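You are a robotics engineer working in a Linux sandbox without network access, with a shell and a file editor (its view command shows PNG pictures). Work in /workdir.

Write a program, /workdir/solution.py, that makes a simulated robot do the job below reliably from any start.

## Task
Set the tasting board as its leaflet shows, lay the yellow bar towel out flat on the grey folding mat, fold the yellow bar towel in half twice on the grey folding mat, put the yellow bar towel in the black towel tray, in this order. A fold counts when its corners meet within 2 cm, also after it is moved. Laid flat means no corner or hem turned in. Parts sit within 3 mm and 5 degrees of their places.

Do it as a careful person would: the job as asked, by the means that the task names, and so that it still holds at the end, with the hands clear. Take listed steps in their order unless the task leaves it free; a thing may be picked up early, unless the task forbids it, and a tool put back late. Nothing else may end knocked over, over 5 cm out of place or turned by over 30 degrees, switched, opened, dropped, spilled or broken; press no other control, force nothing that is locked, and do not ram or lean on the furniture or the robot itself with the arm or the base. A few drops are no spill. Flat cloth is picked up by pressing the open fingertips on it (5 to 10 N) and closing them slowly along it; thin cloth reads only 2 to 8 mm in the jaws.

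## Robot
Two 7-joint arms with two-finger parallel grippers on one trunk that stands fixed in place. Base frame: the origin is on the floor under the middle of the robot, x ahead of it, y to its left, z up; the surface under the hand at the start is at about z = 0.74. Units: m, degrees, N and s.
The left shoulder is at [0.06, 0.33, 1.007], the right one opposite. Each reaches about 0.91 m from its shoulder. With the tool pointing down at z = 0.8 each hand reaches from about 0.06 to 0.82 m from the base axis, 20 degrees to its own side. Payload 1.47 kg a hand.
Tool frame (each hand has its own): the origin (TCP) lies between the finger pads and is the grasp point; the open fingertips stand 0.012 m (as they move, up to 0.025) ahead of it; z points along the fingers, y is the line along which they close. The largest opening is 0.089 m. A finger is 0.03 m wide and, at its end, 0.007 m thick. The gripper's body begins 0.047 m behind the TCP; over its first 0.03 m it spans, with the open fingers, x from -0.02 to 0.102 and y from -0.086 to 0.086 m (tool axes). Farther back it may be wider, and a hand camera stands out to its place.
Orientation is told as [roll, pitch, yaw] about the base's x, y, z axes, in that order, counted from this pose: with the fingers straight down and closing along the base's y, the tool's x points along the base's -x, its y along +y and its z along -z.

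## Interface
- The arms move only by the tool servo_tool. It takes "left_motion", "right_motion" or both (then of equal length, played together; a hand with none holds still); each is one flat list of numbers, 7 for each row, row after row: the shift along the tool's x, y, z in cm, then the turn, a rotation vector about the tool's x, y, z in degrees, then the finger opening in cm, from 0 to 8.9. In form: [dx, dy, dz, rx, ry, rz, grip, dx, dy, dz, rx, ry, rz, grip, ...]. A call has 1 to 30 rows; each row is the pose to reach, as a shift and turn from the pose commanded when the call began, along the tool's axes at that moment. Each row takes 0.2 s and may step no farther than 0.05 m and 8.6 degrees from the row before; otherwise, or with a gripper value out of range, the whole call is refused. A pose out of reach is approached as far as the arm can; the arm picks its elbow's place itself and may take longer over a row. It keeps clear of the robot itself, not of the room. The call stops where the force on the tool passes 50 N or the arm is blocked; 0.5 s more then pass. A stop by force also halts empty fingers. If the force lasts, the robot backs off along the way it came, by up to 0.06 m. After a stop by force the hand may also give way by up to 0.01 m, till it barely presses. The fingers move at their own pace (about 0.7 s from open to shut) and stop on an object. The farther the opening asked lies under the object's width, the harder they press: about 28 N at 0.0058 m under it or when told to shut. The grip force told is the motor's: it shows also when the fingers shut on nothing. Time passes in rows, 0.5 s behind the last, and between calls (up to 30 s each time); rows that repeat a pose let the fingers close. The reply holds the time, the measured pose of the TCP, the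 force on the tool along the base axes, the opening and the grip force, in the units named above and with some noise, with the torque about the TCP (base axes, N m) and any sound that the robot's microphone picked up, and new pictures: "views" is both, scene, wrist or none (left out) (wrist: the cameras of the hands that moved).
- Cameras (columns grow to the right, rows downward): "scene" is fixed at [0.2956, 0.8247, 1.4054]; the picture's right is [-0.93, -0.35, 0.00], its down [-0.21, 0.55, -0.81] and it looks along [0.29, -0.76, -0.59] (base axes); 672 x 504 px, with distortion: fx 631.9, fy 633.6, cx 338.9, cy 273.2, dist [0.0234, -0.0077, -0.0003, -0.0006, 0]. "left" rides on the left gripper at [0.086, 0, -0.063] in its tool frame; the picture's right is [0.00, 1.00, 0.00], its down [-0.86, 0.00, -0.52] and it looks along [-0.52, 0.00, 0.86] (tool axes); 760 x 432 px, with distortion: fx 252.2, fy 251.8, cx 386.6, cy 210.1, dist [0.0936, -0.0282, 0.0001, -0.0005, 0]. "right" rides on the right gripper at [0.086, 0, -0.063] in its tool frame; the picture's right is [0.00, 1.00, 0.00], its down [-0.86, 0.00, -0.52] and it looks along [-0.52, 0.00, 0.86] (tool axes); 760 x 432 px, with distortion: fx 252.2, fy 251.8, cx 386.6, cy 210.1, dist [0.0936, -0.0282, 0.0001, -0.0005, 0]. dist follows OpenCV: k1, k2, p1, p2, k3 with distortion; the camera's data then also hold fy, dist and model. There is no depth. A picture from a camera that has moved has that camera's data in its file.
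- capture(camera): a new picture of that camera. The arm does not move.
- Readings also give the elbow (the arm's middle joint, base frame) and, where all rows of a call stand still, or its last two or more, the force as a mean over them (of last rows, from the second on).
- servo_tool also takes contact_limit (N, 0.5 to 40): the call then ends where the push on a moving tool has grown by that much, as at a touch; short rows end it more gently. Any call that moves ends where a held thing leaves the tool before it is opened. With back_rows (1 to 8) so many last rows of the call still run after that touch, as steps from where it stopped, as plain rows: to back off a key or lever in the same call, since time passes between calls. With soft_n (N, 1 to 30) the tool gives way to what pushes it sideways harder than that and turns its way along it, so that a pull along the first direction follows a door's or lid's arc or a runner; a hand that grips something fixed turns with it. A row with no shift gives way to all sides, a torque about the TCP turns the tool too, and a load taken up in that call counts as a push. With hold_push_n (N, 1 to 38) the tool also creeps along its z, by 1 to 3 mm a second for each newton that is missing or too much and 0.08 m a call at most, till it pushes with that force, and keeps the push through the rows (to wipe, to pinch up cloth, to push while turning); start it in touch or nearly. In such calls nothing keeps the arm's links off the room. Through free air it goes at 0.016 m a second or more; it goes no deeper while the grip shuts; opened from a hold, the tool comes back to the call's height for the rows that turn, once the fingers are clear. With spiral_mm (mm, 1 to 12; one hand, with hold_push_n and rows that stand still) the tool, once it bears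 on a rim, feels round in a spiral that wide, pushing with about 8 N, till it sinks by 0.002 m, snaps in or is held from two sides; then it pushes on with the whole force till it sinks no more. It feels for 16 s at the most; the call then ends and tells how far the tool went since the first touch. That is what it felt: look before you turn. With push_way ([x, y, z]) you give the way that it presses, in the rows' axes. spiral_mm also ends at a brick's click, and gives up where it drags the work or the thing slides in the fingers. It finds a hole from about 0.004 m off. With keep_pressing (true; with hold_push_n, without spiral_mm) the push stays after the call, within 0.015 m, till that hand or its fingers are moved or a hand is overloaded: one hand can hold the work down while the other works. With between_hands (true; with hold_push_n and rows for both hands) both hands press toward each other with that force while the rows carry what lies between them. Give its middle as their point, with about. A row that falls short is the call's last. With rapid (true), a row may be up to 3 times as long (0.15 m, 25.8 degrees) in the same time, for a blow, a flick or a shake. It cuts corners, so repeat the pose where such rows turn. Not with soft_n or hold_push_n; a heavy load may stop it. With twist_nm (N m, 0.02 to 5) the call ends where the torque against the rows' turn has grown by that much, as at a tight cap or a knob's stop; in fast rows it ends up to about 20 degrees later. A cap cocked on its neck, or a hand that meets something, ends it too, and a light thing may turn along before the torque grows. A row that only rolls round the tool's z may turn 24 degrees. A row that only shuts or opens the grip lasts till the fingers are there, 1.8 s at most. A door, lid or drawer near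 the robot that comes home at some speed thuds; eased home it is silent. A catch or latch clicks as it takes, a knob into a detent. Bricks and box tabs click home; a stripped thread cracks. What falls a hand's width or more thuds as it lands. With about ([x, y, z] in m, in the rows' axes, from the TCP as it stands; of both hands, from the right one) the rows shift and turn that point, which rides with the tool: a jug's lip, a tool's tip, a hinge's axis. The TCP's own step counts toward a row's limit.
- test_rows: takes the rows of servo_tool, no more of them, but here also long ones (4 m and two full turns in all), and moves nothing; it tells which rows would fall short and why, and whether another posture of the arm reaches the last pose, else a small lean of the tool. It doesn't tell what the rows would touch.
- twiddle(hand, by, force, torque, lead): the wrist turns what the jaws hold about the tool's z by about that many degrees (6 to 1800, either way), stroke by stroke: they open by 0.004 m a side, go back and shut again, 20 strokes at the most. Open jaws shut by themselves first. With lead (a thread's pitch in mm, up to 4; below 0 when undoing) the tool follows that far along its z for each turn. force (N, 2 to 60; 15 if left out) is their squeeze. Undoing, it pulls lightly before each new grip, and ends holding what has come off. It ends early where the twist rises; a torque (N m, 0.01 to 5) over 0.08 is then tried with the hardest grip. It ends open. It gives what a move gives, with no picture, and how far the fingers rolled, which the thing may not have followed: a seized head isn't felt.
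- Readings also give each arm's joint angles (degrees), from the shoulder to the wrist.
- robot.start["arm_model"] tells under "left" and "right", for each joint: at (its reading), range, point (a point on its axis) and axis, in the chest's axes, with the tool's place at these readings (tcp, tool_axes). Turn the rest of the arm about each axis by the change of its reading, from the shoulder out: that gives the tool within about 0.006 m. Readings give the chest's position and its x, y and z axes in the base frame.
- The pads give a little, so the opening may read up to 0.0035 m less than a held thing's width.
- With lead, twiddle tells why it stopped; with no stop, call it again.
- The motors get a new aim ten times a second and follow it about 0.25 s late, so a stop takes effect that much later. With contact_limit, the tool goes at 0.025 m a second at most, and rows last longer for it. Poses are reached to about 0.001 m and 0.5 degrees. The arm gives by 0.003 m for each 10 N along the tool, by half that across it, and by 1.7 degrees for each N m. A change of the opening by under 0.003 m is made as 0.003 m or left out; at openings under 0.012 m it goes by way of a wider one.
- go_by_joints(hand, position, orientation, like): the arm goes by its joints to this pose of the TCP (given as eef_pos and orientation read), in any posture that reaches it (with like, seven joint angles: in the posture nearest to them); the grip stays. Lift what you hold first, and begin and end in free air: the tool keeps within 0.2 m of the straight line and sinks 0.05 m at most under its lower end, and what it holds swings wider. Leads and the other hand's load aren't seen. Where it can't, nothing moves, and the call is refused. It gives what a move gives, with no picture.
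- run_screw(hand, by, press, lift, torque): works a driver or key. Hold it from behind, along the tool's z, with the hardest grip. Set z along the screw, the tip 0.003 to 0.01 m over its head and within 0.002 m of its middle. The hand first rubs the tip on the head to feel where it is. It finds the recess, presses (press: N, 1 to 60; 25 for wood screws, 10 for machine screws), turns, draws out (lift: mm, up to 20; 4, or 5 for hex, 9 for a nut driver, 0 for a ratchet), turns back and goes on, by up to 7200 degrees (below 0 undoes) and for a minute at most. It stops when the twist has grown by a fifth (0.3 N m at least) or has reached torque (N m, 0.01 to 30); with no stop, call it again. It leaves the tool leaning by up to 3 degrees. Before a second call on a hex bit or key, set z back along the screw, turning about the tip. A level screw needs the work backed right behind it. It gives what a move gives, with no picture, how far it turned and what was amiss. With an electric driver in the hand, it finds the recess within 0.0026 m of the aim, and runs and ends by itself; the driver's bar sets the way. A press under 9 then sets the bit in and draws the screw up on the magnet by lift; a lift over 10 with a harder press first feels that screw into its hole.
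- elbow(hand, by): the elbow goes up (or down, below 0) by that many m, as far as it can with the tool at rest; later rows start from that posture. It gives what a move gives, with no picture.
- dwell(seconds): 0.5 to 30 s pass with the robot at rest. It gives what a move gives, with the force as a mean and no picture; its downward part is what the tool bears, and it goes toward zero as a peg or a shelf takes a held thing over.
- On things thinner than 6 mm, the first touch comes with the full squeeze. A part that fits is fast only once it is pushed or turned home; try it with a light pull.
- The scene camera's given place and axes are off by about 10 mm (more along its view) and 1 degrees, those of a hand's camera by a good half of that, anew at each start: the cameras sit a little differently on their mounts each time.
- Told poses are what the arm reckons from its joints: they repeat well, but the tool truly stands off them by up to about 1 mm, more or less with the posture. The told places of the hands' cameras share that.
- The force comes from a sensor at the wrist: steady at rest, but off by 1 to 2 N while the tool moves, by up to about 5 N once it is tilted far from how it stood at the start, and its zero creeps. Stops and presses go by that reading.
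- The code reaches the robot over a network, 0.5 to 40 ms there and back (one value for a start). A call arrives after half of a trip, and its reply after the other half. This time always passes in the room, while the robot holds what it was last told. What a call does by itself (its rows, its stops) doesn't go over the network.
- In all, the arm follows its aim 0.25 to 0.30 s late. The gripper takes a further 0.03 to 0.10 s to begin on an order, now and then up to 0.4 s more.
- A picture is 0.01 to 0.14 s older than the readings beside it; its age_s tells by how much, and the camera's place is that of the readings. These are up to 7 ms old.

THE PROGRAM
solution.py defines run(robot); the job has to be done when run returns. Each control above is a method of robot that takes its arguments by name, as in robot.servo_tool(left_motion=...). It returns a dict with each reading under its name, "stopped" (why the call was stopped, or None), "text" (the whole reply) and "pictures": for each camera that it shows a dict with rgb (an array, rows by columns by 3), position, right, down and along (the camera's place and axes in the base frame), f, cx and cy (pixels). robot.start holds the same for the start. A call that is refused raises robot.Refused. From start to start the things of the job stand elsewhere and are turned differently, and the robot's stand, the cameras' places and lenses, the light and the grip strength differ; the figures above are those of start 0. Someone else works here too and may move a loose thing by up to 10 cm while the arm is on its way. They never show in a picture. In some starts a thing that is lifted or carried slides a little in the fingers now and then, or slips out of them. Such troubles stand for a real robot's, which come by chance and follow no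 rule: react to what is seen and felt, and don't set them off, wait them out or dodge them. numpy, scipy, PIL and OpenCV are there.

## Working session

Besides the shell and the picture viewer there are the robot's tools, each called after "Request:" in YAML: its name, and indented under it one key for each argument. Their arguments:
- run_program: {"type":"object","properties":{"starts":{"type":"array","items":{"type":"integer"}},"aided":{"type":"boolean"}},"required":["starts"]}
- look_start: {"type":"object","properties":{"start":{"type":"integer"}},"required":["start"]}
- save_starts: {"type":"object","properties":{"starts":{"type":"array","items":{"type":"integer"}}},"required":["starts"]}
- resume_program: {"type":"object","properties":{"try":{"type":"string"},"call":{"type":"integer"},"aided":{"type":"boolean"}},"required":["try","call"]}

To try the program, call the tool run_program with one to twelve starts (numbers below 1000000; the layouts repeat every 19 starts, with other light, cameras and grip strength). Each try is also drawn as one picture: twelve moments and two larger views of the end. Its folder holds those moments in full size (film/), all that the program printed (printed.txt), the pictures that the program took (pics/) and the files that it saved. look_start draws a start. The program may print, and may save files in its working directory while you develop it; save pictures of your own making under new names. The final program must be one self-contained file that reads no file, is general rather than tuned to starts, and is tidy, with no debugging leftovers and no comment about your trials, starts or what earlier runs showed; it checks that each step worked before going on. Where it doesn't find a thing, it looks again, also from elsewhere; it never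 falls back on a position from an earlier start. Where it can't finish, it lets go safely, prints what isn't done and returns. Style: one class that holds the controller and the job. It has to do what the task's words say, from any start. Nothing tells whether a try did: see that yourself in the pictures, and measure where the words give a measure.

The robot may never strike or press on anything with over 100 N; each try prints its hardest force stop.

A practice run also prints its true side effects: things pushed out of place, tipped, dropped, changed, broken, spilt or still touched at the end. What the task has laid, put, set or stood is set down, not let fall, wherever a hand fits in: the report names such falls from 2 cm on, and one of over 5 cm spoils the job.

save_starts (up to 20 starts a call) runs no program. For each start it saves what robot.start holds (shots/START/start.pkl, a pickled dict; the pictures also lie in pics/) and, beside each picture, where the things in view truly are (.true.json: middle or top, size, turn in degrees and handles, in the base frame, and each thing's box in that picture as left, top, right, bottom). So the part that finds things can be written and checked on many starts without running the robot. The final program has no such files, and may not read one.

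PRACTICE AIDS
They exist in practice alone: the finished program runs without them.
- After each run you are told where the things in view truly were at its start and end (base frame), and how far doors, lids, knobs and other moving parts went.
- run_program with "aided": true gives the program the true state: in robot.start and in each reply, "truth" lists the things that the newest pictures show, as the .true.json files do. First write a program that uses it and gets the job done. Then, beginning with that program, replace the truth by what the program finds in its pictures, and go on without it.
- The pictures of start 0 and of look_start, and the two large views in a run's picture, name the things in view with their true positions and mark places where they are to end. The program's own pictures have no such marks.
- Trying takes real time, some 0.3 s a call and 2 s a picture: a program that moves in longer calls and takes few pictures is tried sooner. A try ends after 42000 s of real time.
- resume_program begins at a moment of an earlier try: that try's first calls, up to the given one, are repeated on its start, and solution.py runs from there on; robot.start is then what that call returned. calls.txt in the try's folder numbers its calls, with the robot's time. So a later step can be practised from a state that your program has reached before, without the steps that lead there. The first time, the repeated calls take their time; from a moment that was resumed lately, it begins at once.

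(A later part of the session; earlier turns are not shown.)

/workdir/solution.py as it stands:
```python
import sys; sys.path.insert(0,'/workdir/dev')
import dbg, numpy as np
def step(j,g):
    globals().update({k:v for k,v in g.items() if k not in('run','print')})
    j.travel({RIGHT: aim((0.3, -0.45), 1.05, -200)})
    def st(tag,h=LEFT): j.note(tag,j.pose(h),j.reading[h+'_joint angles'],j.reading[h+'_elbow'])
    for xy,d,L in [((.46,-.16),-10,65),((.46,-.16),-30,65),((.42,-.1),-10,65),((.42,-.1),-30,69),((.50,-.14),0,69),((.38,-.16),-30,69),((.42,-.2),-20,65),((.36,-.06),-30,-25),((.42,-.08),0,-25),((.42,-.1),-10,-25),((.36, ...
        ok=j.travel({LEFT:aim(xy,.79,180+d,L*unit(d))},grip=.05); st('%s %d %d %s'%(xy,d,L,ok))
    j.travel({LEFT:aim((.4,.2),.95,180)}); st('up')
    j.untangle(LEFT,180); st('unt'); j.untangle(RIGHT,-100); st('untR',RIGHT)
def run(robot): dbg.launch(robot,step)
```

```bash
cd /workdir && cat src/30_see.py
```

```text
    # ------------------------------------------------------------------ pictures

    def look(self, camera):
        return self.view(self.robot.capture(camera=camera)['pictures'][camera], camera)

    def view(self, picture, camera):
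        """A picture with its camera's data, colour maps and the hand that took it."""
        view = dict(picture, camera=camera, tool=self.tool(camera), width=self.width(camera))
        view['axes'] = np.array([picture['right'], picture['down'], picture['along']])
        view['image'] = cv2.GaussianBlur(picture['rgb'].astype(np.float32), (0, 0), 0.7)
        hue, sat, value = cv2.split(cv2.cvtColor(view['image'] / 255, cv2.COLOR_RGB2HSV))
        hue -= 8 * ramp(value, 0.92, 1) * (hue < 36)    # Glare turns orange toward yellow.
        for name, (middle, spread, least) in HUES.items():
            view[name] = ramp(abs(wrap(hue - middle)), 1.5 * spread, spread) * ramp(sat, least / 2, least)
        view['white'] = ramp(sat, 0.24, 0.12) * ramp(value, 0.2, 0.35)
        weakest = view['image'].min(2)
        view['pale'] = view['white'] * ramp(weakest / np.percentile(weakest, 99.8), 0.4, 0.9)
        red, _, blue = cv2.split(view['image'])
        cool = (blue - red) / (blue + red + 30)
        view['blue'] = ramp(cool - np.percentile(cool, 90), -0.11, -0.05)
        view['dark'] = ramp(value / np.percentile(value, 70), 0.9, 0.4)
        slopes = [cv2.Sobel(view['image'], -1, *way) for way in ((1, 0), (0, 1))]
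        view['edge'] = ramp(norm(np.dstack(slopes), axis=2) / 8, 3, 15)
        view['free'] = ~self.shadow(view, [(self.fingers(view['width']), view['tool'])])
        return view

    @staticmethod
    def fingers(width):
        tip = tip_length(width)
        return {'solids': [np.array([(x, side * (width / 2 + y), tip - back)
                                     for back, thick in ((0, 0.007), (0.04, 0.02), (0.075, 0.04))
                                     for x in (-0.015, 0.015) for y in (0, thick)]) for side in (1, -1)]}

    def project(self, view, points, mount=None):
        """Pixels of points of the base frame; mount is the camera's offset from its told place."""
        mount = self.mount[view['camera']] if mount is None else mount
        seen = (np.asarray(points) - view['position']) @ view['axes'].T - mount[3:]
        seen = seen @ cv2.Rodrigues(mount[:3])[0]
        depth = np.maximum(seen[..., 2], 1e-3)
        x, y = seen[..., 0] / depth, seen[..., 1] / depth
        k1, k2, p1, p2, _ = view['dist']
        r2 = np.minimum(x * x + y * y, 3.2)
        gain = 1 + k1 * r2 + k2 * r2 * r2
        return np.stack([view['f'] * (x * gain + 2 * p1 * x * y + p2 * (r2 + 2 * x * x)) + view['cx'],
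                         view['fy'] * (y * gain + p1 * (r2 + 2 * y * y) + 2 * p2 * x * y) + view['cy']], -1)

    @staticmethod
    def sample(image, pixels):
        pixels = np.atleast_2d(pixels).astype(np.float32)
        flat = pixels.ndim == 2
        values = cv2.remap(image.astype(np.float32, copy=False), pixels[None] if flat else pixels,
                           None, cv2.INTER_LINEAR)
        return values[0] if flat else values

    def shadow(self, view, things, margin=3):
        """Mask of the pixels that the given (shape, pose) pairs cover."""
        mask = np.zeros(view['rgb'].shape[:2], np.uint8)
        for shape, pose in things:
            for solid in shape['solids']:
                pixels = np.clip(self.project(view, carry(pose, solid)), -5000, 5000)
                cv2.fillConvexPoly(mask, cv2.convexHull(pixels.round().astype(np.int32)), 1)
        return cv2.dilate(mask, np.ones((2 * margin + 1,) * 2, np.uint8)) > 0

    def outline(self, view, shape, pose):
        """Short pieces (start, end; own frame) of the edges that a shape shows in a view."""
        def pieces(line):
            counts = np.ceil(norm(np.diff(line, axis=0), axis=1) / shape['step'] + 1e-9).astype(int)
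            marks = np.r_[0, np.cumsum(counts)]
            cuts = np.stack([np.interp(np.arange(marks[-1] + 1), marks, column) for column in line.T], 1)
            return np.stack([cuts[:-1], cuts[1:]], 1)

        def outside(edges, covers):
            for j in covers:
                corners = pixels[j][hulls[j]]
                sides = np.roll(corners, -1, 0) - corners
                offsets = self.project(view, carry(pose, edges.mean(1)))[:, None] - corners
                beyond = offsets[..., 0] * sides[:, 1] - offsets[..., 1] * sides[:, 0]
                edges = edges[(beyond > 0.3 * norm(sides, axis=1)).any(1)]
            return edges

        solids = shape['solids']
        pixels = [self.project(view, carry(pose, solid)).astype(np.float32) for solid in solids]
        hulls = [cv2.convexHull(corners, returnPoints=False).ravel() for corners in pixels]
        every = range(len(solids))
        return np.concatenate(
            [outside(pieces(line), [j for j in every if solids[j][0, 2] >= line[0, 2]]) for line in shape['lines']]
            + [outside(pieces(solids[i][np.r_[hulls[i], hulls[i][0]]]), [j for j in every if j != i]) for i in every])

    def match(self, view, edges, free, reach, slide):
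        """For each piece of edge the nearest edge in the picture: its pixel, normal and weight."""
        start, end = self.project(view, edges).transpose(1, 0, 2)
        middle, along = (start + end) / 2, end - start
        normal = along[:, ::-1] * (1, -1) / (norm(along, axis=1, keepdims=True) + 1e-9)
        shown = (self.sample(free, middle) > 0.99) & (norm(along, axis=1) > 0.5)
        shown &= ((middle > 4) & (middle < vec(*free.shape[::-1]) - 5)).all(1)
        if slide and shown.any():
            shifts = np.array(list(itertools.product(range(-slide, slide + 1), repeat=2)))
            spots = middle[shown] + shifts[:, None]
            step = self.sample(view['image'], spots + normal[shown]) - self.sample(view['image'], spots - normal[shown])
            middle = middle + shifts[np.minimum(norm(step, axis=-1), 40).mean(1).argmax()]
        offsets = np.arange(-reach - 1, reach + 1.01, 0.5)
        profile = self.sample(view['image'], middle[:, None] + normal[:, None] * offsets[:, None])
        slope = norm(profile[:, 2:] - profile[:, :-2], axis=-1)
        before, here, after, offsets = slope[:, :-2], slope[:, 1:-1], slope[:, 2:], offsets[2:-2]
        peak = (here >= before) & (here >= after)
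        best = np.arange(len(here)), (np.minimum(here, 30) * peak * np.exp(-(offsets / reach) ** 2)).argmax(1)
        bend = np.minimum(before[best] - 2 * here[best] + after[best], -1e-3)
        offset = offsets[best[1]] + 0.25 * (before[best] - after[best]) / bend * peak[best]
        weight = ramp(here[best], 3, 12) * peak[best]
        return (middle + normal * offset[:, None])[shown], normal[shown], weight[shown], shown

    def fit(self, views, shape, pose, slack, reaches=(4, 3, 2, 2, 1.5), slide=0, hiders=(), calibrate=False):
        """Move a shape till its edges lie on those in the views.

        slack tells how far it may go along and about its own axes (m, degrees). With calibrate, the
        camera's mount is fitted too. Returns the pose and the share of its edges that were found,
        counted in the direction that has fewest.
        """
        def moved(x):
            step = np.eye(4)
            step[:3, :3], step[:3, 3] = cv2.Rodrigues(np.radians(x[3:6]))[0], x[:3]
            return pose @ step

        def misfit(x):
            return np.concatenate([((self.project(view, carry(moved(x), points), x[6:]) - found) * normal).sum(1)
                                   for view, points, found, normal, _ in matches])

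        camera = views[0]['camera']
        frees = [view['free'] & ~self.shadow(view, hiders) for view in views]
        scale = np.r_[slack, np.full(6, 0.01 * calibrate)]
        loose = np.flatnonzero(scale)
        x = np.r_[np.zeros(6), self.mount[camera]]
        for stage, reach in enumerate(reaches):
            matches = []
            for view, free in zip(views, frees):
                edges = self.outline(view, shape, moved(x))
                *found, shown = self.match(view, carry(moved(x), edges), free, reach, slide * (stage == 0))
                matches.append((view, edges[shown].mean(1), *found))
            weight = np.concatenate([m[-1] for m in matches])
            if weight.sum() < 8:
                return pose, 0.0
            for turn in range(3):
                error = misfit(x)
                trust = weight if slide and stage == turn == 0 else weight / (1 + (3 * error / reach) ** 2)
                slopes = np.stack([(misfit(x + 1e-3 * scale * (np.arange(12) == i)) - error) * 1e3 for i in loose], 1)
                x[loose] -= scale[loose] * np.linalg.solve(
                    slopes.T * trust @ slopes + np.eye(len(loose)),
                    slopes.T * trust @ error + x[loose] / scale[loose])
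            self.mount[camera] = x[6:].copy()
        normals = np.concatenate([m[3] for m in matches])
        found = normals.T * (weight * ramp(abs(misfit(x)), 1.2, 0.6)) @ normals
        return moved(x), float(np.linalg.eigvals(np.linalg.solve(normals.T @ normals + np.eye(2), found)).real.min())

    def level(self, view, image, area, height, cell):
        """An image of a view as it falls on a level plane; rows go along x, columns along y."""
        xs, ys = (np.arange(low, high, cell) for low, high in area)
        grid = np.stack(np.broadcast_arrays(xs[:, None], ys[None], TABLE + height), -1)
        return self.sample(image, self.project(view, grid))

    def candidates(self, views, shape, colour, count):
        """The likeliest poses of a thing on the table, by the clues that all views share."""
        area, cell = shape['area'], shape['cell']
        layers = []
        for clue, _, points in shape['clues']:
            seen, shown = (sum(self.level(view, image(view), area, points[0, 2], cell) for view in views)
                           for image in (lambda v: v[colour if clue == 'own' else clue] * v['free'],
                                         lambda v: v['free']))
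            layers.append(seen / np.maximum(shown, min(3, len(views))))
        scores = []
        for turn in shape['turns']:
            score = 0
            for layer, (_, weight, points) in zip(layers, shape['clues']):
                cells = np.round(carry(frame((0, 0), turn), points)[:, :2] / cell).astype(int)
                half = abs(cells).max()
                kernel = np.zeros((2 * half + 1,) * 2, np.float32)
                np.add.at(kernel, tuple((cells + half).T), weight / len(points))
                score = score + cv2.filter2D(layer, -1, kernel)
            scores.append(score)
        best = np.max(scores, 0)
        peaks = np.argwhere((best == ndimage.maximum_filter(best, 11)) & (best > 0.1))
        peaks = sorted(map(tuple, peaks), key=lambda peak: -best[peak])[:count]
        return [(frame(np.array(area)[:, 0] + cell * vec(*peak),
                       shape['turns'][np.argmax([score[peak] for score in scores])]), best[peak])
                for peak in peaks]


    def search(self, views, name, area):
        """Find a part in whatever pose it rests: a swarm of poses drifts toward those that suit its clues.

        Returns the pose and the share of its edges that were found.
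        """
        def amount(clue, points):
            seen = sum(self.sample(layer, self.project(view, points)) for view, layer in zip(views, layers[clue]))
            return seen[..., 0] / np.maximum(seen[..., 1], 2)

        def swarm(places):
            turns = Rotation.from_quat(self.dice.normal(size=(len(places), 4)))
            for spread in np.geomspace(1, 0.06, 14):
                axes = turns.as_matrix()
                feet = places - axes[:, :, 2] * shape['height'] / 2
                lowest = (np.vstack(shape['solids']) @ axes[:, 2].T + feet[:, 2]).min(0) - TABLE
                score = sum(weight * amount(clue, feet[:, None] + points @ axes.transpose(0, 2, 1)).mean(1)
                            for clue, weight, points in shape['body'])
                score -= 30 * np.maximum(abs(lowest - 0.01) - 0.011, 0) + 0.3 * (axes[:, 2, 2] < -0.8)
                order = np.argsort(-score)
                kept = np.repeat(order[:150], 8)
                noise = self.dice.normal(0, spread, (len(kept), 6))
                noise[::8] = 0
                places, turns = places[kept] + 0.008 * noise[:, :3], turns[kept] * Rotation.from_rotvec(0.4 * noise[:, 3:])
            pose = np.eye(4)
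            pose[:3, :3], pose[:3, 3] = axes[order[0]], feet[order[0]]
            return pose, score[order[0]]

        shape, colour, _ = PARTS[name]
        frees = [view['free'] & ~self.shadow(view, self.others(name), 0) for view in views]
        layers = {clue: [np.dstack([view[colour if clue == 'own' else clue] * free, free]) for view, free in zip(views, frees)]
                  for clue, _, _ in shape['body']}
        main = shape['body'][0][0]
        places = self.dice.uniform(*np.array([*area, (TABLE + 0.004, TABLE + 0.05)]).T, (300, 300, 3))
        around = np.mean([amount(main, places + (*0.04 * unit(way), 0)) for way in range(0, 360, 90)], 0)
        places = places.reshape(-1, 3)[np.argsort((around - amount(main, places)).ravel())[:400]]
        found = []
        for _ in range(8):
            near = places[norm(places - places[0], axis=1) < 0.04]
            pose, score = swarm(near[self.dice.integers(len(near), size=3000)])
            pose, share = self.fit(views, {**shape, 'lines': []}, pose, (0.003, 0.003, 0.003, 5, 5, 5 * (shape is SIGN)),
                                   hiders=self.others(name))
            found.append((score * share, pose, share))
            places = places[np.argsort(norm(places - places[0], axis=1) < 0.015, kind='stable')]
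        return max(found, key=lambda entry: entry[0])[1:]

    def find_flat(self, views, shape, least):
        """The pose of the mat or the tray, or None if less than that share of its edges shows."""
        for pose, _ in self.candidates(views, shape, None, 3):
            pose, share = self.fit(views, shape, pose, (0.01, 0.01, 0, 0, 0, 3), hiders=self.others())
            if share > least:
                return pose
        return None

    def calibrate(self, views, shape, pose, slack):
        """Fit a camera's mount along with a shape, from several beginnings. Returns the pose and its share."""
        camera, fits = views[0]['camera'], []
        for first in (12, 5):
            self.mount[camera], moved = np.zeros(6), pose
            for slide in (first, 6, 3):
                moved, share = self.fit(views, shape, moved, slack, slide=slide, hiders=self.others(), calibrate=True)
                fits.append((moved, share, self.mount[camera]))
        pose, share, self.mount[camera] = max(fits, key=lambda fit: fit[1])
        self.note('calibrate', share, self.mount[camera] * 1000)
        return pose, share
```

```bash
cd /workdir && cat src/40_board.py src/90_run.py; cat dev/dbg.py; cat tmp/mk.sh
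```

```text
    # ------------------------------------------------------------------ the tasting board

    def seat(self, name):
        return self.board @ frame(PARTS[name][2], z=PARTS[name][0]['floor'])

    def seated(self, name):
        """Whether the part was last seen standing in its place."""
        if not self.stands(name):
            return False
        offset = np.linalg.inv(self.seat(name)) @ self.parts[name]
        square = PARTS[name][0] is not SIGN or abs(wrap(heading(offset[:2, 0]), 180)) < 4
        return square and norm(offset[:3, 3]) < 0.0028

    def stands(self, name):
        """Whether the part was last seen standing on the table or on the floor of its seat."""
        return name in self.parts and self.parts[name][2, 2] > 1 - 1e-9

    def others(self, name=None):
        """Shapes and poses of all parts but the named one."""
        things = [(PARTS[other][0], pose) for other, pose in self.parts.items() if other != name]
        if self.held and self.held[0] != name:
            things.append((PARTS[self.held[0]][0], self.tool(LEFT) @ self.held[1]))
        return things

    def fit_part(self, views, name, pose, slide=0, hiders=()):
        """Fit an upright part near a pose. A sign is tried at several places along its plate, and turns."""
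        shape = PARTS[name][0]
        slack = 0.005, 0.005, 0, 0, 0, 8 * (shape is SIGN)
        best = self.fit(views, shape, pose, slack, slide=slide, hiders=hiders)
        for along, turn in ((0.004, 0), (-0.004, 0), (0, 9), (0, -9), (0.008, 0), (-0.008, 0)):
            if shape is SIGN and best[1] < 0.8:
                other = self.fit(views, shape, pose @ frame((along, 0), turn, 0), slack, slide=slide, hiders=hiders)
                best = max(best, other, key=lambda fit: fit[1])
        return best

    def fit_board(self, views, slide=0):
        """Bring the board's pose up to date; False if it isn't where it was."""
        pose, share = self.fit(views, BOARD, self.board, (0.01, 0.01, 0, 0, 0, 3), slide=slide, hiders=self.others())
        if share > 0.6:
            self.board = pose
        return share > 0.6

    def look_around(self, xy, yaws):
        """Close views of a place from several sides."""
        views = []
        for yaw in yaws:
            self.travel({LEFT: aim(xy + 0.03 * unit(yaw), 0.92, yaw, -8 * unit(yaw))}, grip=OPEN)
            views.append(self.look(LEFT))
        return views

    def find_board(self, views):
        """Find the board. The first time, it also serves to calibrate the left hand's camera."""
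        slack, fits, mount = (0.02, 0.02, 0, 0, 0, 5), [], self.mount[LEFT]
        for (pose, _), flip in itertools.product(self.candidates(views, BOARD, None, 2), (0, 180)):
            fits.append(self.fit(views, BOARD, pose @ frame((0, 0), flip, 0), slack, slide=10, calibrate=self.board is None))
            self.mount[LEFT] = mount
        pose, share = max(fits, key=lambda fit: fit[1], default=(None, 0))
        if share > 0.3 and self.board is None:
            pose, share = self.calibrate(views + self.look_around(pose[:2, 3], (270, 180, 90)), BOARD, pose, slack)
        if share < (0.65 if self.board is None else 0.42):
            return False
        self.board = pose
        return True

    def find_part(self, views, name):
        shape, colour, _ = PARTS[name]
        if self.coloured(views, name, self.seat(name)):
            pose, share = self.fit_part(views, name, self.seat(name))
            if share > 0.48:
                return pose
        for pose, score in self.candidates(views, shape, colour, 4):
            pose, share = self.fit_part(views, name, pose)
            if share > 0.42 and share * score > 0.22 and self.coloured(views, name, pose):
                return pose
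        return None

    def coloured(self, views, name, pose):
        """Whether what stands at a pose has the part's colour."""
        shape, colour, _ = PARTS[name]
        points = carry(pose, np.vstack([clue[2] for clue in shape['clues'][:2]]))

        def amount(kind):
            return sum(self.sample(view[kind] * view['free'], self.project(view, points)).sum() for view in views)
        rivals = max(amount(other) for other in COLUMNS if other != colour)
        return amount(colour) > max(rivals, 0.12 * amount('free'))

    def survey(self, wanted):
        """Find the board and the parts from above; look from other places too while a wanted one is missing."""
        views = []
        for shift, height in (((0, 0), 1.06), ((0.08, -0.1), 1.04), ((-0.04, 0.05), 1.02), ((0.15, 0), 1.08)):
            views = views[-2:]
            for *xy, yaw in ((0.38, 0.19, 90), (0.45, 0.12, 180), (0.45, 0.38, 180), (0.38, 0.40, 270)):
                self.travel({LEFT: aim(vec(*xy) + shift, height, yaw)}, grip=None if self.held else OPEN)
                views.append(self.look(LEFT))
            if not self.find_board(views):
                continue
            found = {name: self.find_part(views, name) for name in PARTS if not (self.held and self.held[0] == name)}
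            self.parts = {name: pose for name, pose in found.items() if pose is not None}
            for name in [name for name in found if name not in self.parts]:
                pose, share = self.search(views, name, PARTS_AREA)
                self.note('search', name, share, pose[:3, 3], pose[:3, 2])
                if share > 0.35:
                    self.parts[name] = pose
            if self.mat is None:
                self.mat = self.find_flat(views, MAT, 0.55)
            if self.mat is not None and all(name in self.parts for name in wanted):
                return views
        missing = [name for name in wanted if name not in self.parts] + ['board or the mat']
        raise RuntimeError(f'cannot find the {missing[0]}')

    def grips(self, name):
        """The ways to take a part as it stands or lies: tool pose in the part's frame, width, and a bonus."""
        shape, down = PARTS[name][0], -self.parts[name][2, :3]
        if down[2] < -0.8:
            height = shape['hold'] + tip_length(shape['width'])
            return [(matrix(aim((0, 0), height, turn)), shape['width'], 0)
                    for turn in range(0, 360, 180 if shape is SIGN else 10)]
        grips = []
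        for (height, width), side, lean in itertools.product(shape['waists'], (1, -1), (0, -25)):
            y = side * np.cross(down, (0, 0, 1))
            if shape is SIGN:
                y, width = (vec(side, 0, 0), width) if abs(down[0]) < 0.7 else (vec(0, side, 0), shape['width'])
            y /= norm(y)
            z = np.cross(np.cross(y, down), y)
            z /= norm(z)
            grip = np.eye(4)
            grip[:3, :3] = np.c_[np.cross(y, z), y, z] @ Rotation.from_euler('y', lean, degrees=True).as_matrix()
            depth = shape['depth'] + 0.015 * np.sin(np.radians(lean))
            grip[:3, 3] = (0, 0, height) + depth * z - tip_length(width) * grip[:3, 2]
            best = height == shape['waists'][0][0] and grip[2, 0] > 0
            if best or not lean:
                grips.append((grip, width, 0.002 * best - lean * 2e-4))
        return grips

    def room(self, name, tool, opening):
        """The least gap between the open hand and the things around a part, and which thing that is."""
        things = {'board': carry(self.board, BOARD['clues'][0][2])}
        for other in self.parts.keys() - {name}:
            solids = [solid[::1 + len(solid) // 32] for solid in PARTS[other][0]['solids']]
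            things[other] = carry(self.parts[other], np.vstack([np.vstack(s + s[:, None]) / 2 for s in solids]))
        tip = tip_length(opening)
        boxes = (-0.015, 0.015, opening / 2 + 0.012, tip), (-0.02, 0.02, opening / 2 + 0.035, tip - 0.05), (0, 0.102, 0.04, -0.047)
        gaps = []
        for other, points in things.items():
            x, y, z = carry(np.linalg.inv(tool), points).T
            gaps += [(np.max([low - x, x - high, abs(y) - half, z - end], 0).min(), other) for low, high, half, end in boxes]
        return min(gaps)

    def choose_grip(self, name, skip=0):
        """The roomiest grip within reach (or a later one): pose in the part's frame, width, gap and nearest thing."""
        ranked = []
        for grip, width, bonus in self.grips(name):
            middle = easy_yaw(LEFT, self.parts[name][:2, 3])
            pose = unmatrix(self.parts[name] @ grip, middle)
            gap, nearest = self.room(name, matrix(pose), width + PLAY)
            ranked.append((min(gap, 0.015) + bonus * (gap > 0.003) - abs(pose[3] - middle) * 2e-5, pose, grip, width, gap, nearest))
        ranked.sort(key=lambda entry: -entry[0])
        ranked = (ranked * 3)[skip % 3:][:len(ranked)]
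        return next((entry for entry in ranked if self.reaches(LEFT, aim(entry[1], 0.93, entry[1][3]), entry[1])), ranked[0])[2:]

    def close_on(self, name, grip, width, short=0.004):
        """From just behind a grip, feel down to it and shut. It may end that much short. Returns whether the part is held."""
        goal = unmatrix(self.parts[name] @ grip, self.told[LEFT][3])
        if self.feel(LEFT, goal, 3, pace=0.005):
            self.go(LEFT, self.shifted(LEFT, up=0.0007 + tip_length(width) - tip_length(width + PLAY)))
        if norm(self.pose(LEFT)[:3] - goal[:3]) < short:
            self.play({LEFT: [(self.told[LEFT], w) for w in (max(width + 0.004, 0.013), *[max(width - 0.008, 0)] * 3)]})
            if -0.0045 < self.width(LEFT) - width < 0.004:
                in_hand = np.linalg.inv(self.tool(LEFT)) @ self.parts.pop(name)
                in_hand[1, 3] = 0
                self.held = name, in_hand
                return True
        self.go(LEFT, grip=width + PLAY, rest=3)
        return False

    def take_part(self, name):
        """Take a standing part by its top; False if it was gone or the fingers missed it."""
        def above(z, turn=0):
            pose = unmatrix(self.parts[name] @ grip, yaw)
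            return aim(pose, z, pose[3] + turn)

        shape = PARTS[name][0]
        grip, width, _, _ = self.choose_grip(name)
        middle = easy_yaw(LEFT, self.parts[name][:2, 3])
        yaw = unmatrix(self.parts[name] @ grip, middle)[3]
        self.travel({LEFT: above(0.88, 50 * np.sign(middle - yaw) * (shape is SIGN))}, clear=0.9, grip=OPEN)
        views = []
        for last in (False, True):
            views.append(self.look(LEFT))
            pose, share = self.fit_part(views, name, self.parts[name], slide=0 if last else 5)
            self.note('take', name, share, (pose - self.parts[name])[:2, 3] * 1000)
            if share < 0.45 or not self.coloured(views[-1:], name, pose):
                return False
            self.parts[name] = pose
            if not last:
                self.go(LEFT, above(0.875), grip=width + PLAY, rest=2)
                self.go(LEFT, above(pose[2, 3] + shape['height'] + 0.036), rest=1)
        self.go(LEFT, above(self.pose(LEFT)[2]))
        return self.close_on(name, grip, width)

    def take_fallen(self, name, attempt):
        """Take a part that lies or leans, after clearing away a part that is in the way."""
        shape = PARTS[name][0]
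        xy = carry(self.parts[name], (0, 0, shape['height'] / 2))[:2]
        views = self.look_around(xy, easy_yaw(LEFT, xy) + vec(110, 0, -110) + 25 * (attempt % 3 - 1))
        pose, share = self.search(views, name, np.c_[xy - 0.07, xy + 0.07])
        self.note('fallen', name, share, pose[:3, 3], pose[:3, 2])
        if share < 0.35:
            return False
        self.parts[name] = pose
        grip, width, gap, nearest = self.choose_grip(name, attempt)
        self.note('grip', width, gap, nearest, unmatrix(pose @ grip, 180))
        if gap < 0.001 and self.stands(nearest):
            if self.take_part(nearest):
                self.put_aside()
            return False
        behind = unmatrix(pose @ grip @ frame((0, 0), z=-0.05), easy_yaw(LEFT, xy))
        self.travel({LEFT: behind}, grip=width + PLAY)
        return self.close_on(name, grip, width, short=shape['depth'] + 0.002)

    def put_aside(self):
        """Put the held part on a free spot of the mat: standing if the grip allows it, else lying ready for that."""
        name, in_hand = self.held
        shape = PARTS[name][0]
        tilt = np.degrees(np.arctan2(in_hand[0, 2], -in_hand[2, 2]))
        stand = -30 < tilt < 74
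        lean = tilt if stand else np.clip(tilt - 90 * np.sign(tilt), -25, 65)
        yaw = 150 if tilt > -30 else -30
        around = np.vstack([carry(self.board, BOARD['clues'][0][2])] + [pose[:3, 3] for pose in self.parts.values()])
        spot = max((vec(self.mat[0, 3] + x, y) for y in np.arange(-0.02, -0.23, -0.02) for x in (0.03, -0.02)),
                   key=lambda spot: min(norm(around[:, :2] - spot, axis=1).min(), 0.16))
        down = aim(spot, 0, yaw, -lean * unit(yaw))
        down[2] = TABLE - carry(matrix(down) @ in_hand, np.vstack(shape['solids']))[:, 2].min()
        self.note('aside', name, tilt, down)
        if self.travel({LEFT: down + (0, 0, 0.025, 0, 0, 0)}) or self.width(LEFT) > self.grip[LEFT] + 0.003:
            self.feel(LEFT, aim(self.told[LEFT], down[2] - 0.01, yaw, self.told[LEFT][4:]), 2.5, pace=0.003)
            pose = self.tool(LEFT) @ in_hand
            self.parts[name] = frame(pose[:2, 3], heading(pose[:2, 0])) if stand else pose
            self.go(LEFT, grip=max(self.width(LEFT) + PLAY, 0.07), rest=4)
            self.go(LEFT, unmatrix(self.tool(LEFT) @ frame((0, 0), z=-0.06), yaw), pace=0.02)
        self.held = None

    def check_held(self, view):
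        """See how the part sits in the fingers now, as it may have slid down; False if it is no longer there."""
        name, in_hand = self.held
        shape = PARTS[name][0]
        if self.width(LEFT) < shape['width'] - 0.005:
            return False
        slack = 0.001, 0.001, 0.001, 0.5, 0.5, 0.5 * (shape is SIGN)
        fits = [self.fit([view], shape, frame((0, 0), z=-drop) @ view['tool'] @ in_hand, slack)
                for drop in np.arange(0, 0.02, 0.002)]
        pose, share = max([(fits[0][0], fits[0][1] + 0.1)] + fits, key=lambda fit: fit[1])
        self.note('held', name, share, (np.linalg.inv(view['tool']) @ pose - in_hand)[:3, 3] * 1000)
        self.held = name, np.linalg.inv(view['tool']) @ pose
        return True

    def over_seat(self, name, yaw, gap):
        """The hand's pose that holds the part upright with its foot that far over its seat."""
        in_hand = self.held[1]
        part = matrix(aim((0, 0), 0, yaw)) @ in_hand
        turn = heading(part[:2, 0]) - heading(self.board[:2, 0])
        if PARTS[name][0] is SIGN:
            turn -= wrap(turn, 180)
        return unmatrix(self.seat(name) @ frame((0, 0), turn, gap) @ np.linalg.inv(in_hand), yaw)

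    def seat_part(self, name):
        """Carry the held part to its place and set it down there; False if it was lost or doesn't go in."""
        shape = PARTS[name][0]
        for attempt in range(5):
            middle = easy_yaw(LEFT, self.seat(name)[:2, 3])
            yaw = middle + wrap(heading(self.board[:2, 0]) - middle, 180)
            over = self.over_seat(name, yaw, shape['rim'] + 0.012)
            far = norm(self.pose(LEFT)[:2] - over[:2]) > 0.006
            self.travel({LEFT: over}, clear=self.over_seat(name, yaw, 0.092)[2] if far else 0)
            view = self.look(LEFT)
            if not self.check_held(view):
                return False
            if not self.fit_board([view], slide=4):
                self.survey([])
                continue
            self.go(LEFT, self.over_seat(name, yaw, shape['rim'] + 0.004), pace=0.01, rest=1)
            self.go(LEFT, self.over_seat(name, yaw, shape['rim'] + 0.002))
            self.feel(LEFT, self.over_seat(name, yaw, -0.004), 2.5, pace=0.002)
            gap = self.pose(LEFT)[2] - self.over_seat(name, yaw, 0)[2]
            self.note('gap', name, gap * 1000, self.reading['left_force'])
            if gap < 0.45 * shape['rim']:
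                self.go(LEFT, grip=shape['width'] + PLAY - 0.002, rest=3)
                self.held, self.parts[name] = None, self.seat(name)
                self.go(LEFT, self.shifted(LEFT, up=0.03), aim(self.told[LEFT], 0.885, self.told[LEFT][3]), pace=0.02)
                return True
        self.put_aside()
        return False

    def set_part(self, name):
        misses = 0
        for _ in range(10):
            if name not in self.parts:
                self.survey([name])
            if self.seated(name):
                return
            if not self.stands(name) or misses % 3 == 2:
                if self.take_fallen(name, misses):
                    self.put_aside()
                    misses = 0
                    continue
            elif self.take_part(name) and self.seat_part(name):
                self.go(LEFT, grip=OPEN, rest=3)
                view = self.look(LEFT)
                self.parts[name], share = self.fit_part([view], name, self.seat(name))
                self.note('set', name, share, (self.parts[name] - self.seat(name))[:2, 3] * 1000)
                if share > 0.5 and self.fit_board([view]) and self.seated(name):
                    return
            misses += 1
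            self.held = None
            self.parts.pop(name, None)
        raise RuntimeError(f'the {name} is not in its place')

    def set_board(self):
        self.survey(PARTS)
        for _ in range(3):
            for name in PARTS:
                self.set_part(name)
            self.survey(PARTS)
            if all(map(self.seated, PARTS)):
                return
        raise RuntimeError('not every part stays in its place')

    def run(self):
        try:
            self.travel({RIGHT: aim((0.3, -0.45), 1.05, -200)})
            self.set_board()
        except RuntimeError as error:
            print('Not done:', error)


def run(robot):
    Job(robot).run()
"Records every call so that a try can be replayed offline."
import pickle, numpy as np, os, glob, traceback, time
np.set_printoptions(precision=3,suppress=True,linewidth=220)
def log(*a):
    with open('log.txt','a') as f: print(*[round(x,3) if isinstance(x,float) else x for x in a],file=f)
class Rec:
    def __init__(s,r):
        s.r=r; s.Refused=r.Refused; s.start=r.start; s.n=0; os.makedirs('rec',exist_ok=True); s.save('start',{},r.start)
    def save(s,name,kw,out): pickle.dump((name,kw,dict(out)),open('rec/%04d_%s.pkl'%(s.n,name),'wb')); s.n+=1
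    def __getattr__(s,name):
        def f(**kw):
            out=getattr(s.r,name)(**kw); s.save(name,kw,out)
            if name=='capture':
                t=[t for t in out.get('truth') or [] if 'towel' in t['name'] and 'own_corners' in t]
                log('#%d look'%(s.n-1),kw['camera'],*([t[0]['own_corners'],t[0]['top_z'],t[0]['lies_open']] if t else []))
            elif name=='servo_tool':
                ex=[l for l in out['text'].split('\n') if ':' not in l or len(l)>110]
                if ex and 'as much as was asked' not in ex[0] and 'contact_limit' not in kw: log('#%d !!'%(s.n-1),str(ex)[:300])
            elif name=='test_rows' and 'short' in out['text']: log('#%d test'%(s.n-1),out['text'].replace('\n',' ')[:400])
            return out
        return f
def launch(robot,step=None):
    src=''.join(open(f).read() for f in sorted(glob.glob('/workdir/src/*.py'))); open('main.py','w').write(src)
    g={}; exec(compile(src,'main.py','exec'),g); g['Job'].note=lambda s,*a:log('  t%.0f'%s.reading['time_s'],*a); g['print']=lambda *a:(log('PRINT',*a),print(*a))
    try:
        if step: step(g['Job'](Rec(robot)),g)
        else: g['run'](Rec(robot))
    except Exception: log(traceback.format_exc()); raise
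# stub that runs src/ with recording; the checksum tells versions apart
cd /workdir; cat src/*.py > /tmp/m.py; python -m pyflakes /tmp/m.py 2>/dev/null; python -c "exec(open('/tmp/m.py').read())" || exit 1
printf "import sys; sys.path.insert(0,'/workdir/dev')\nimport dbg  # %s\ndef run(robot): dbg.launch(robot)\n" "$(md5sum < /tmp/m.py | cut -c1-8)" > solution.py
```

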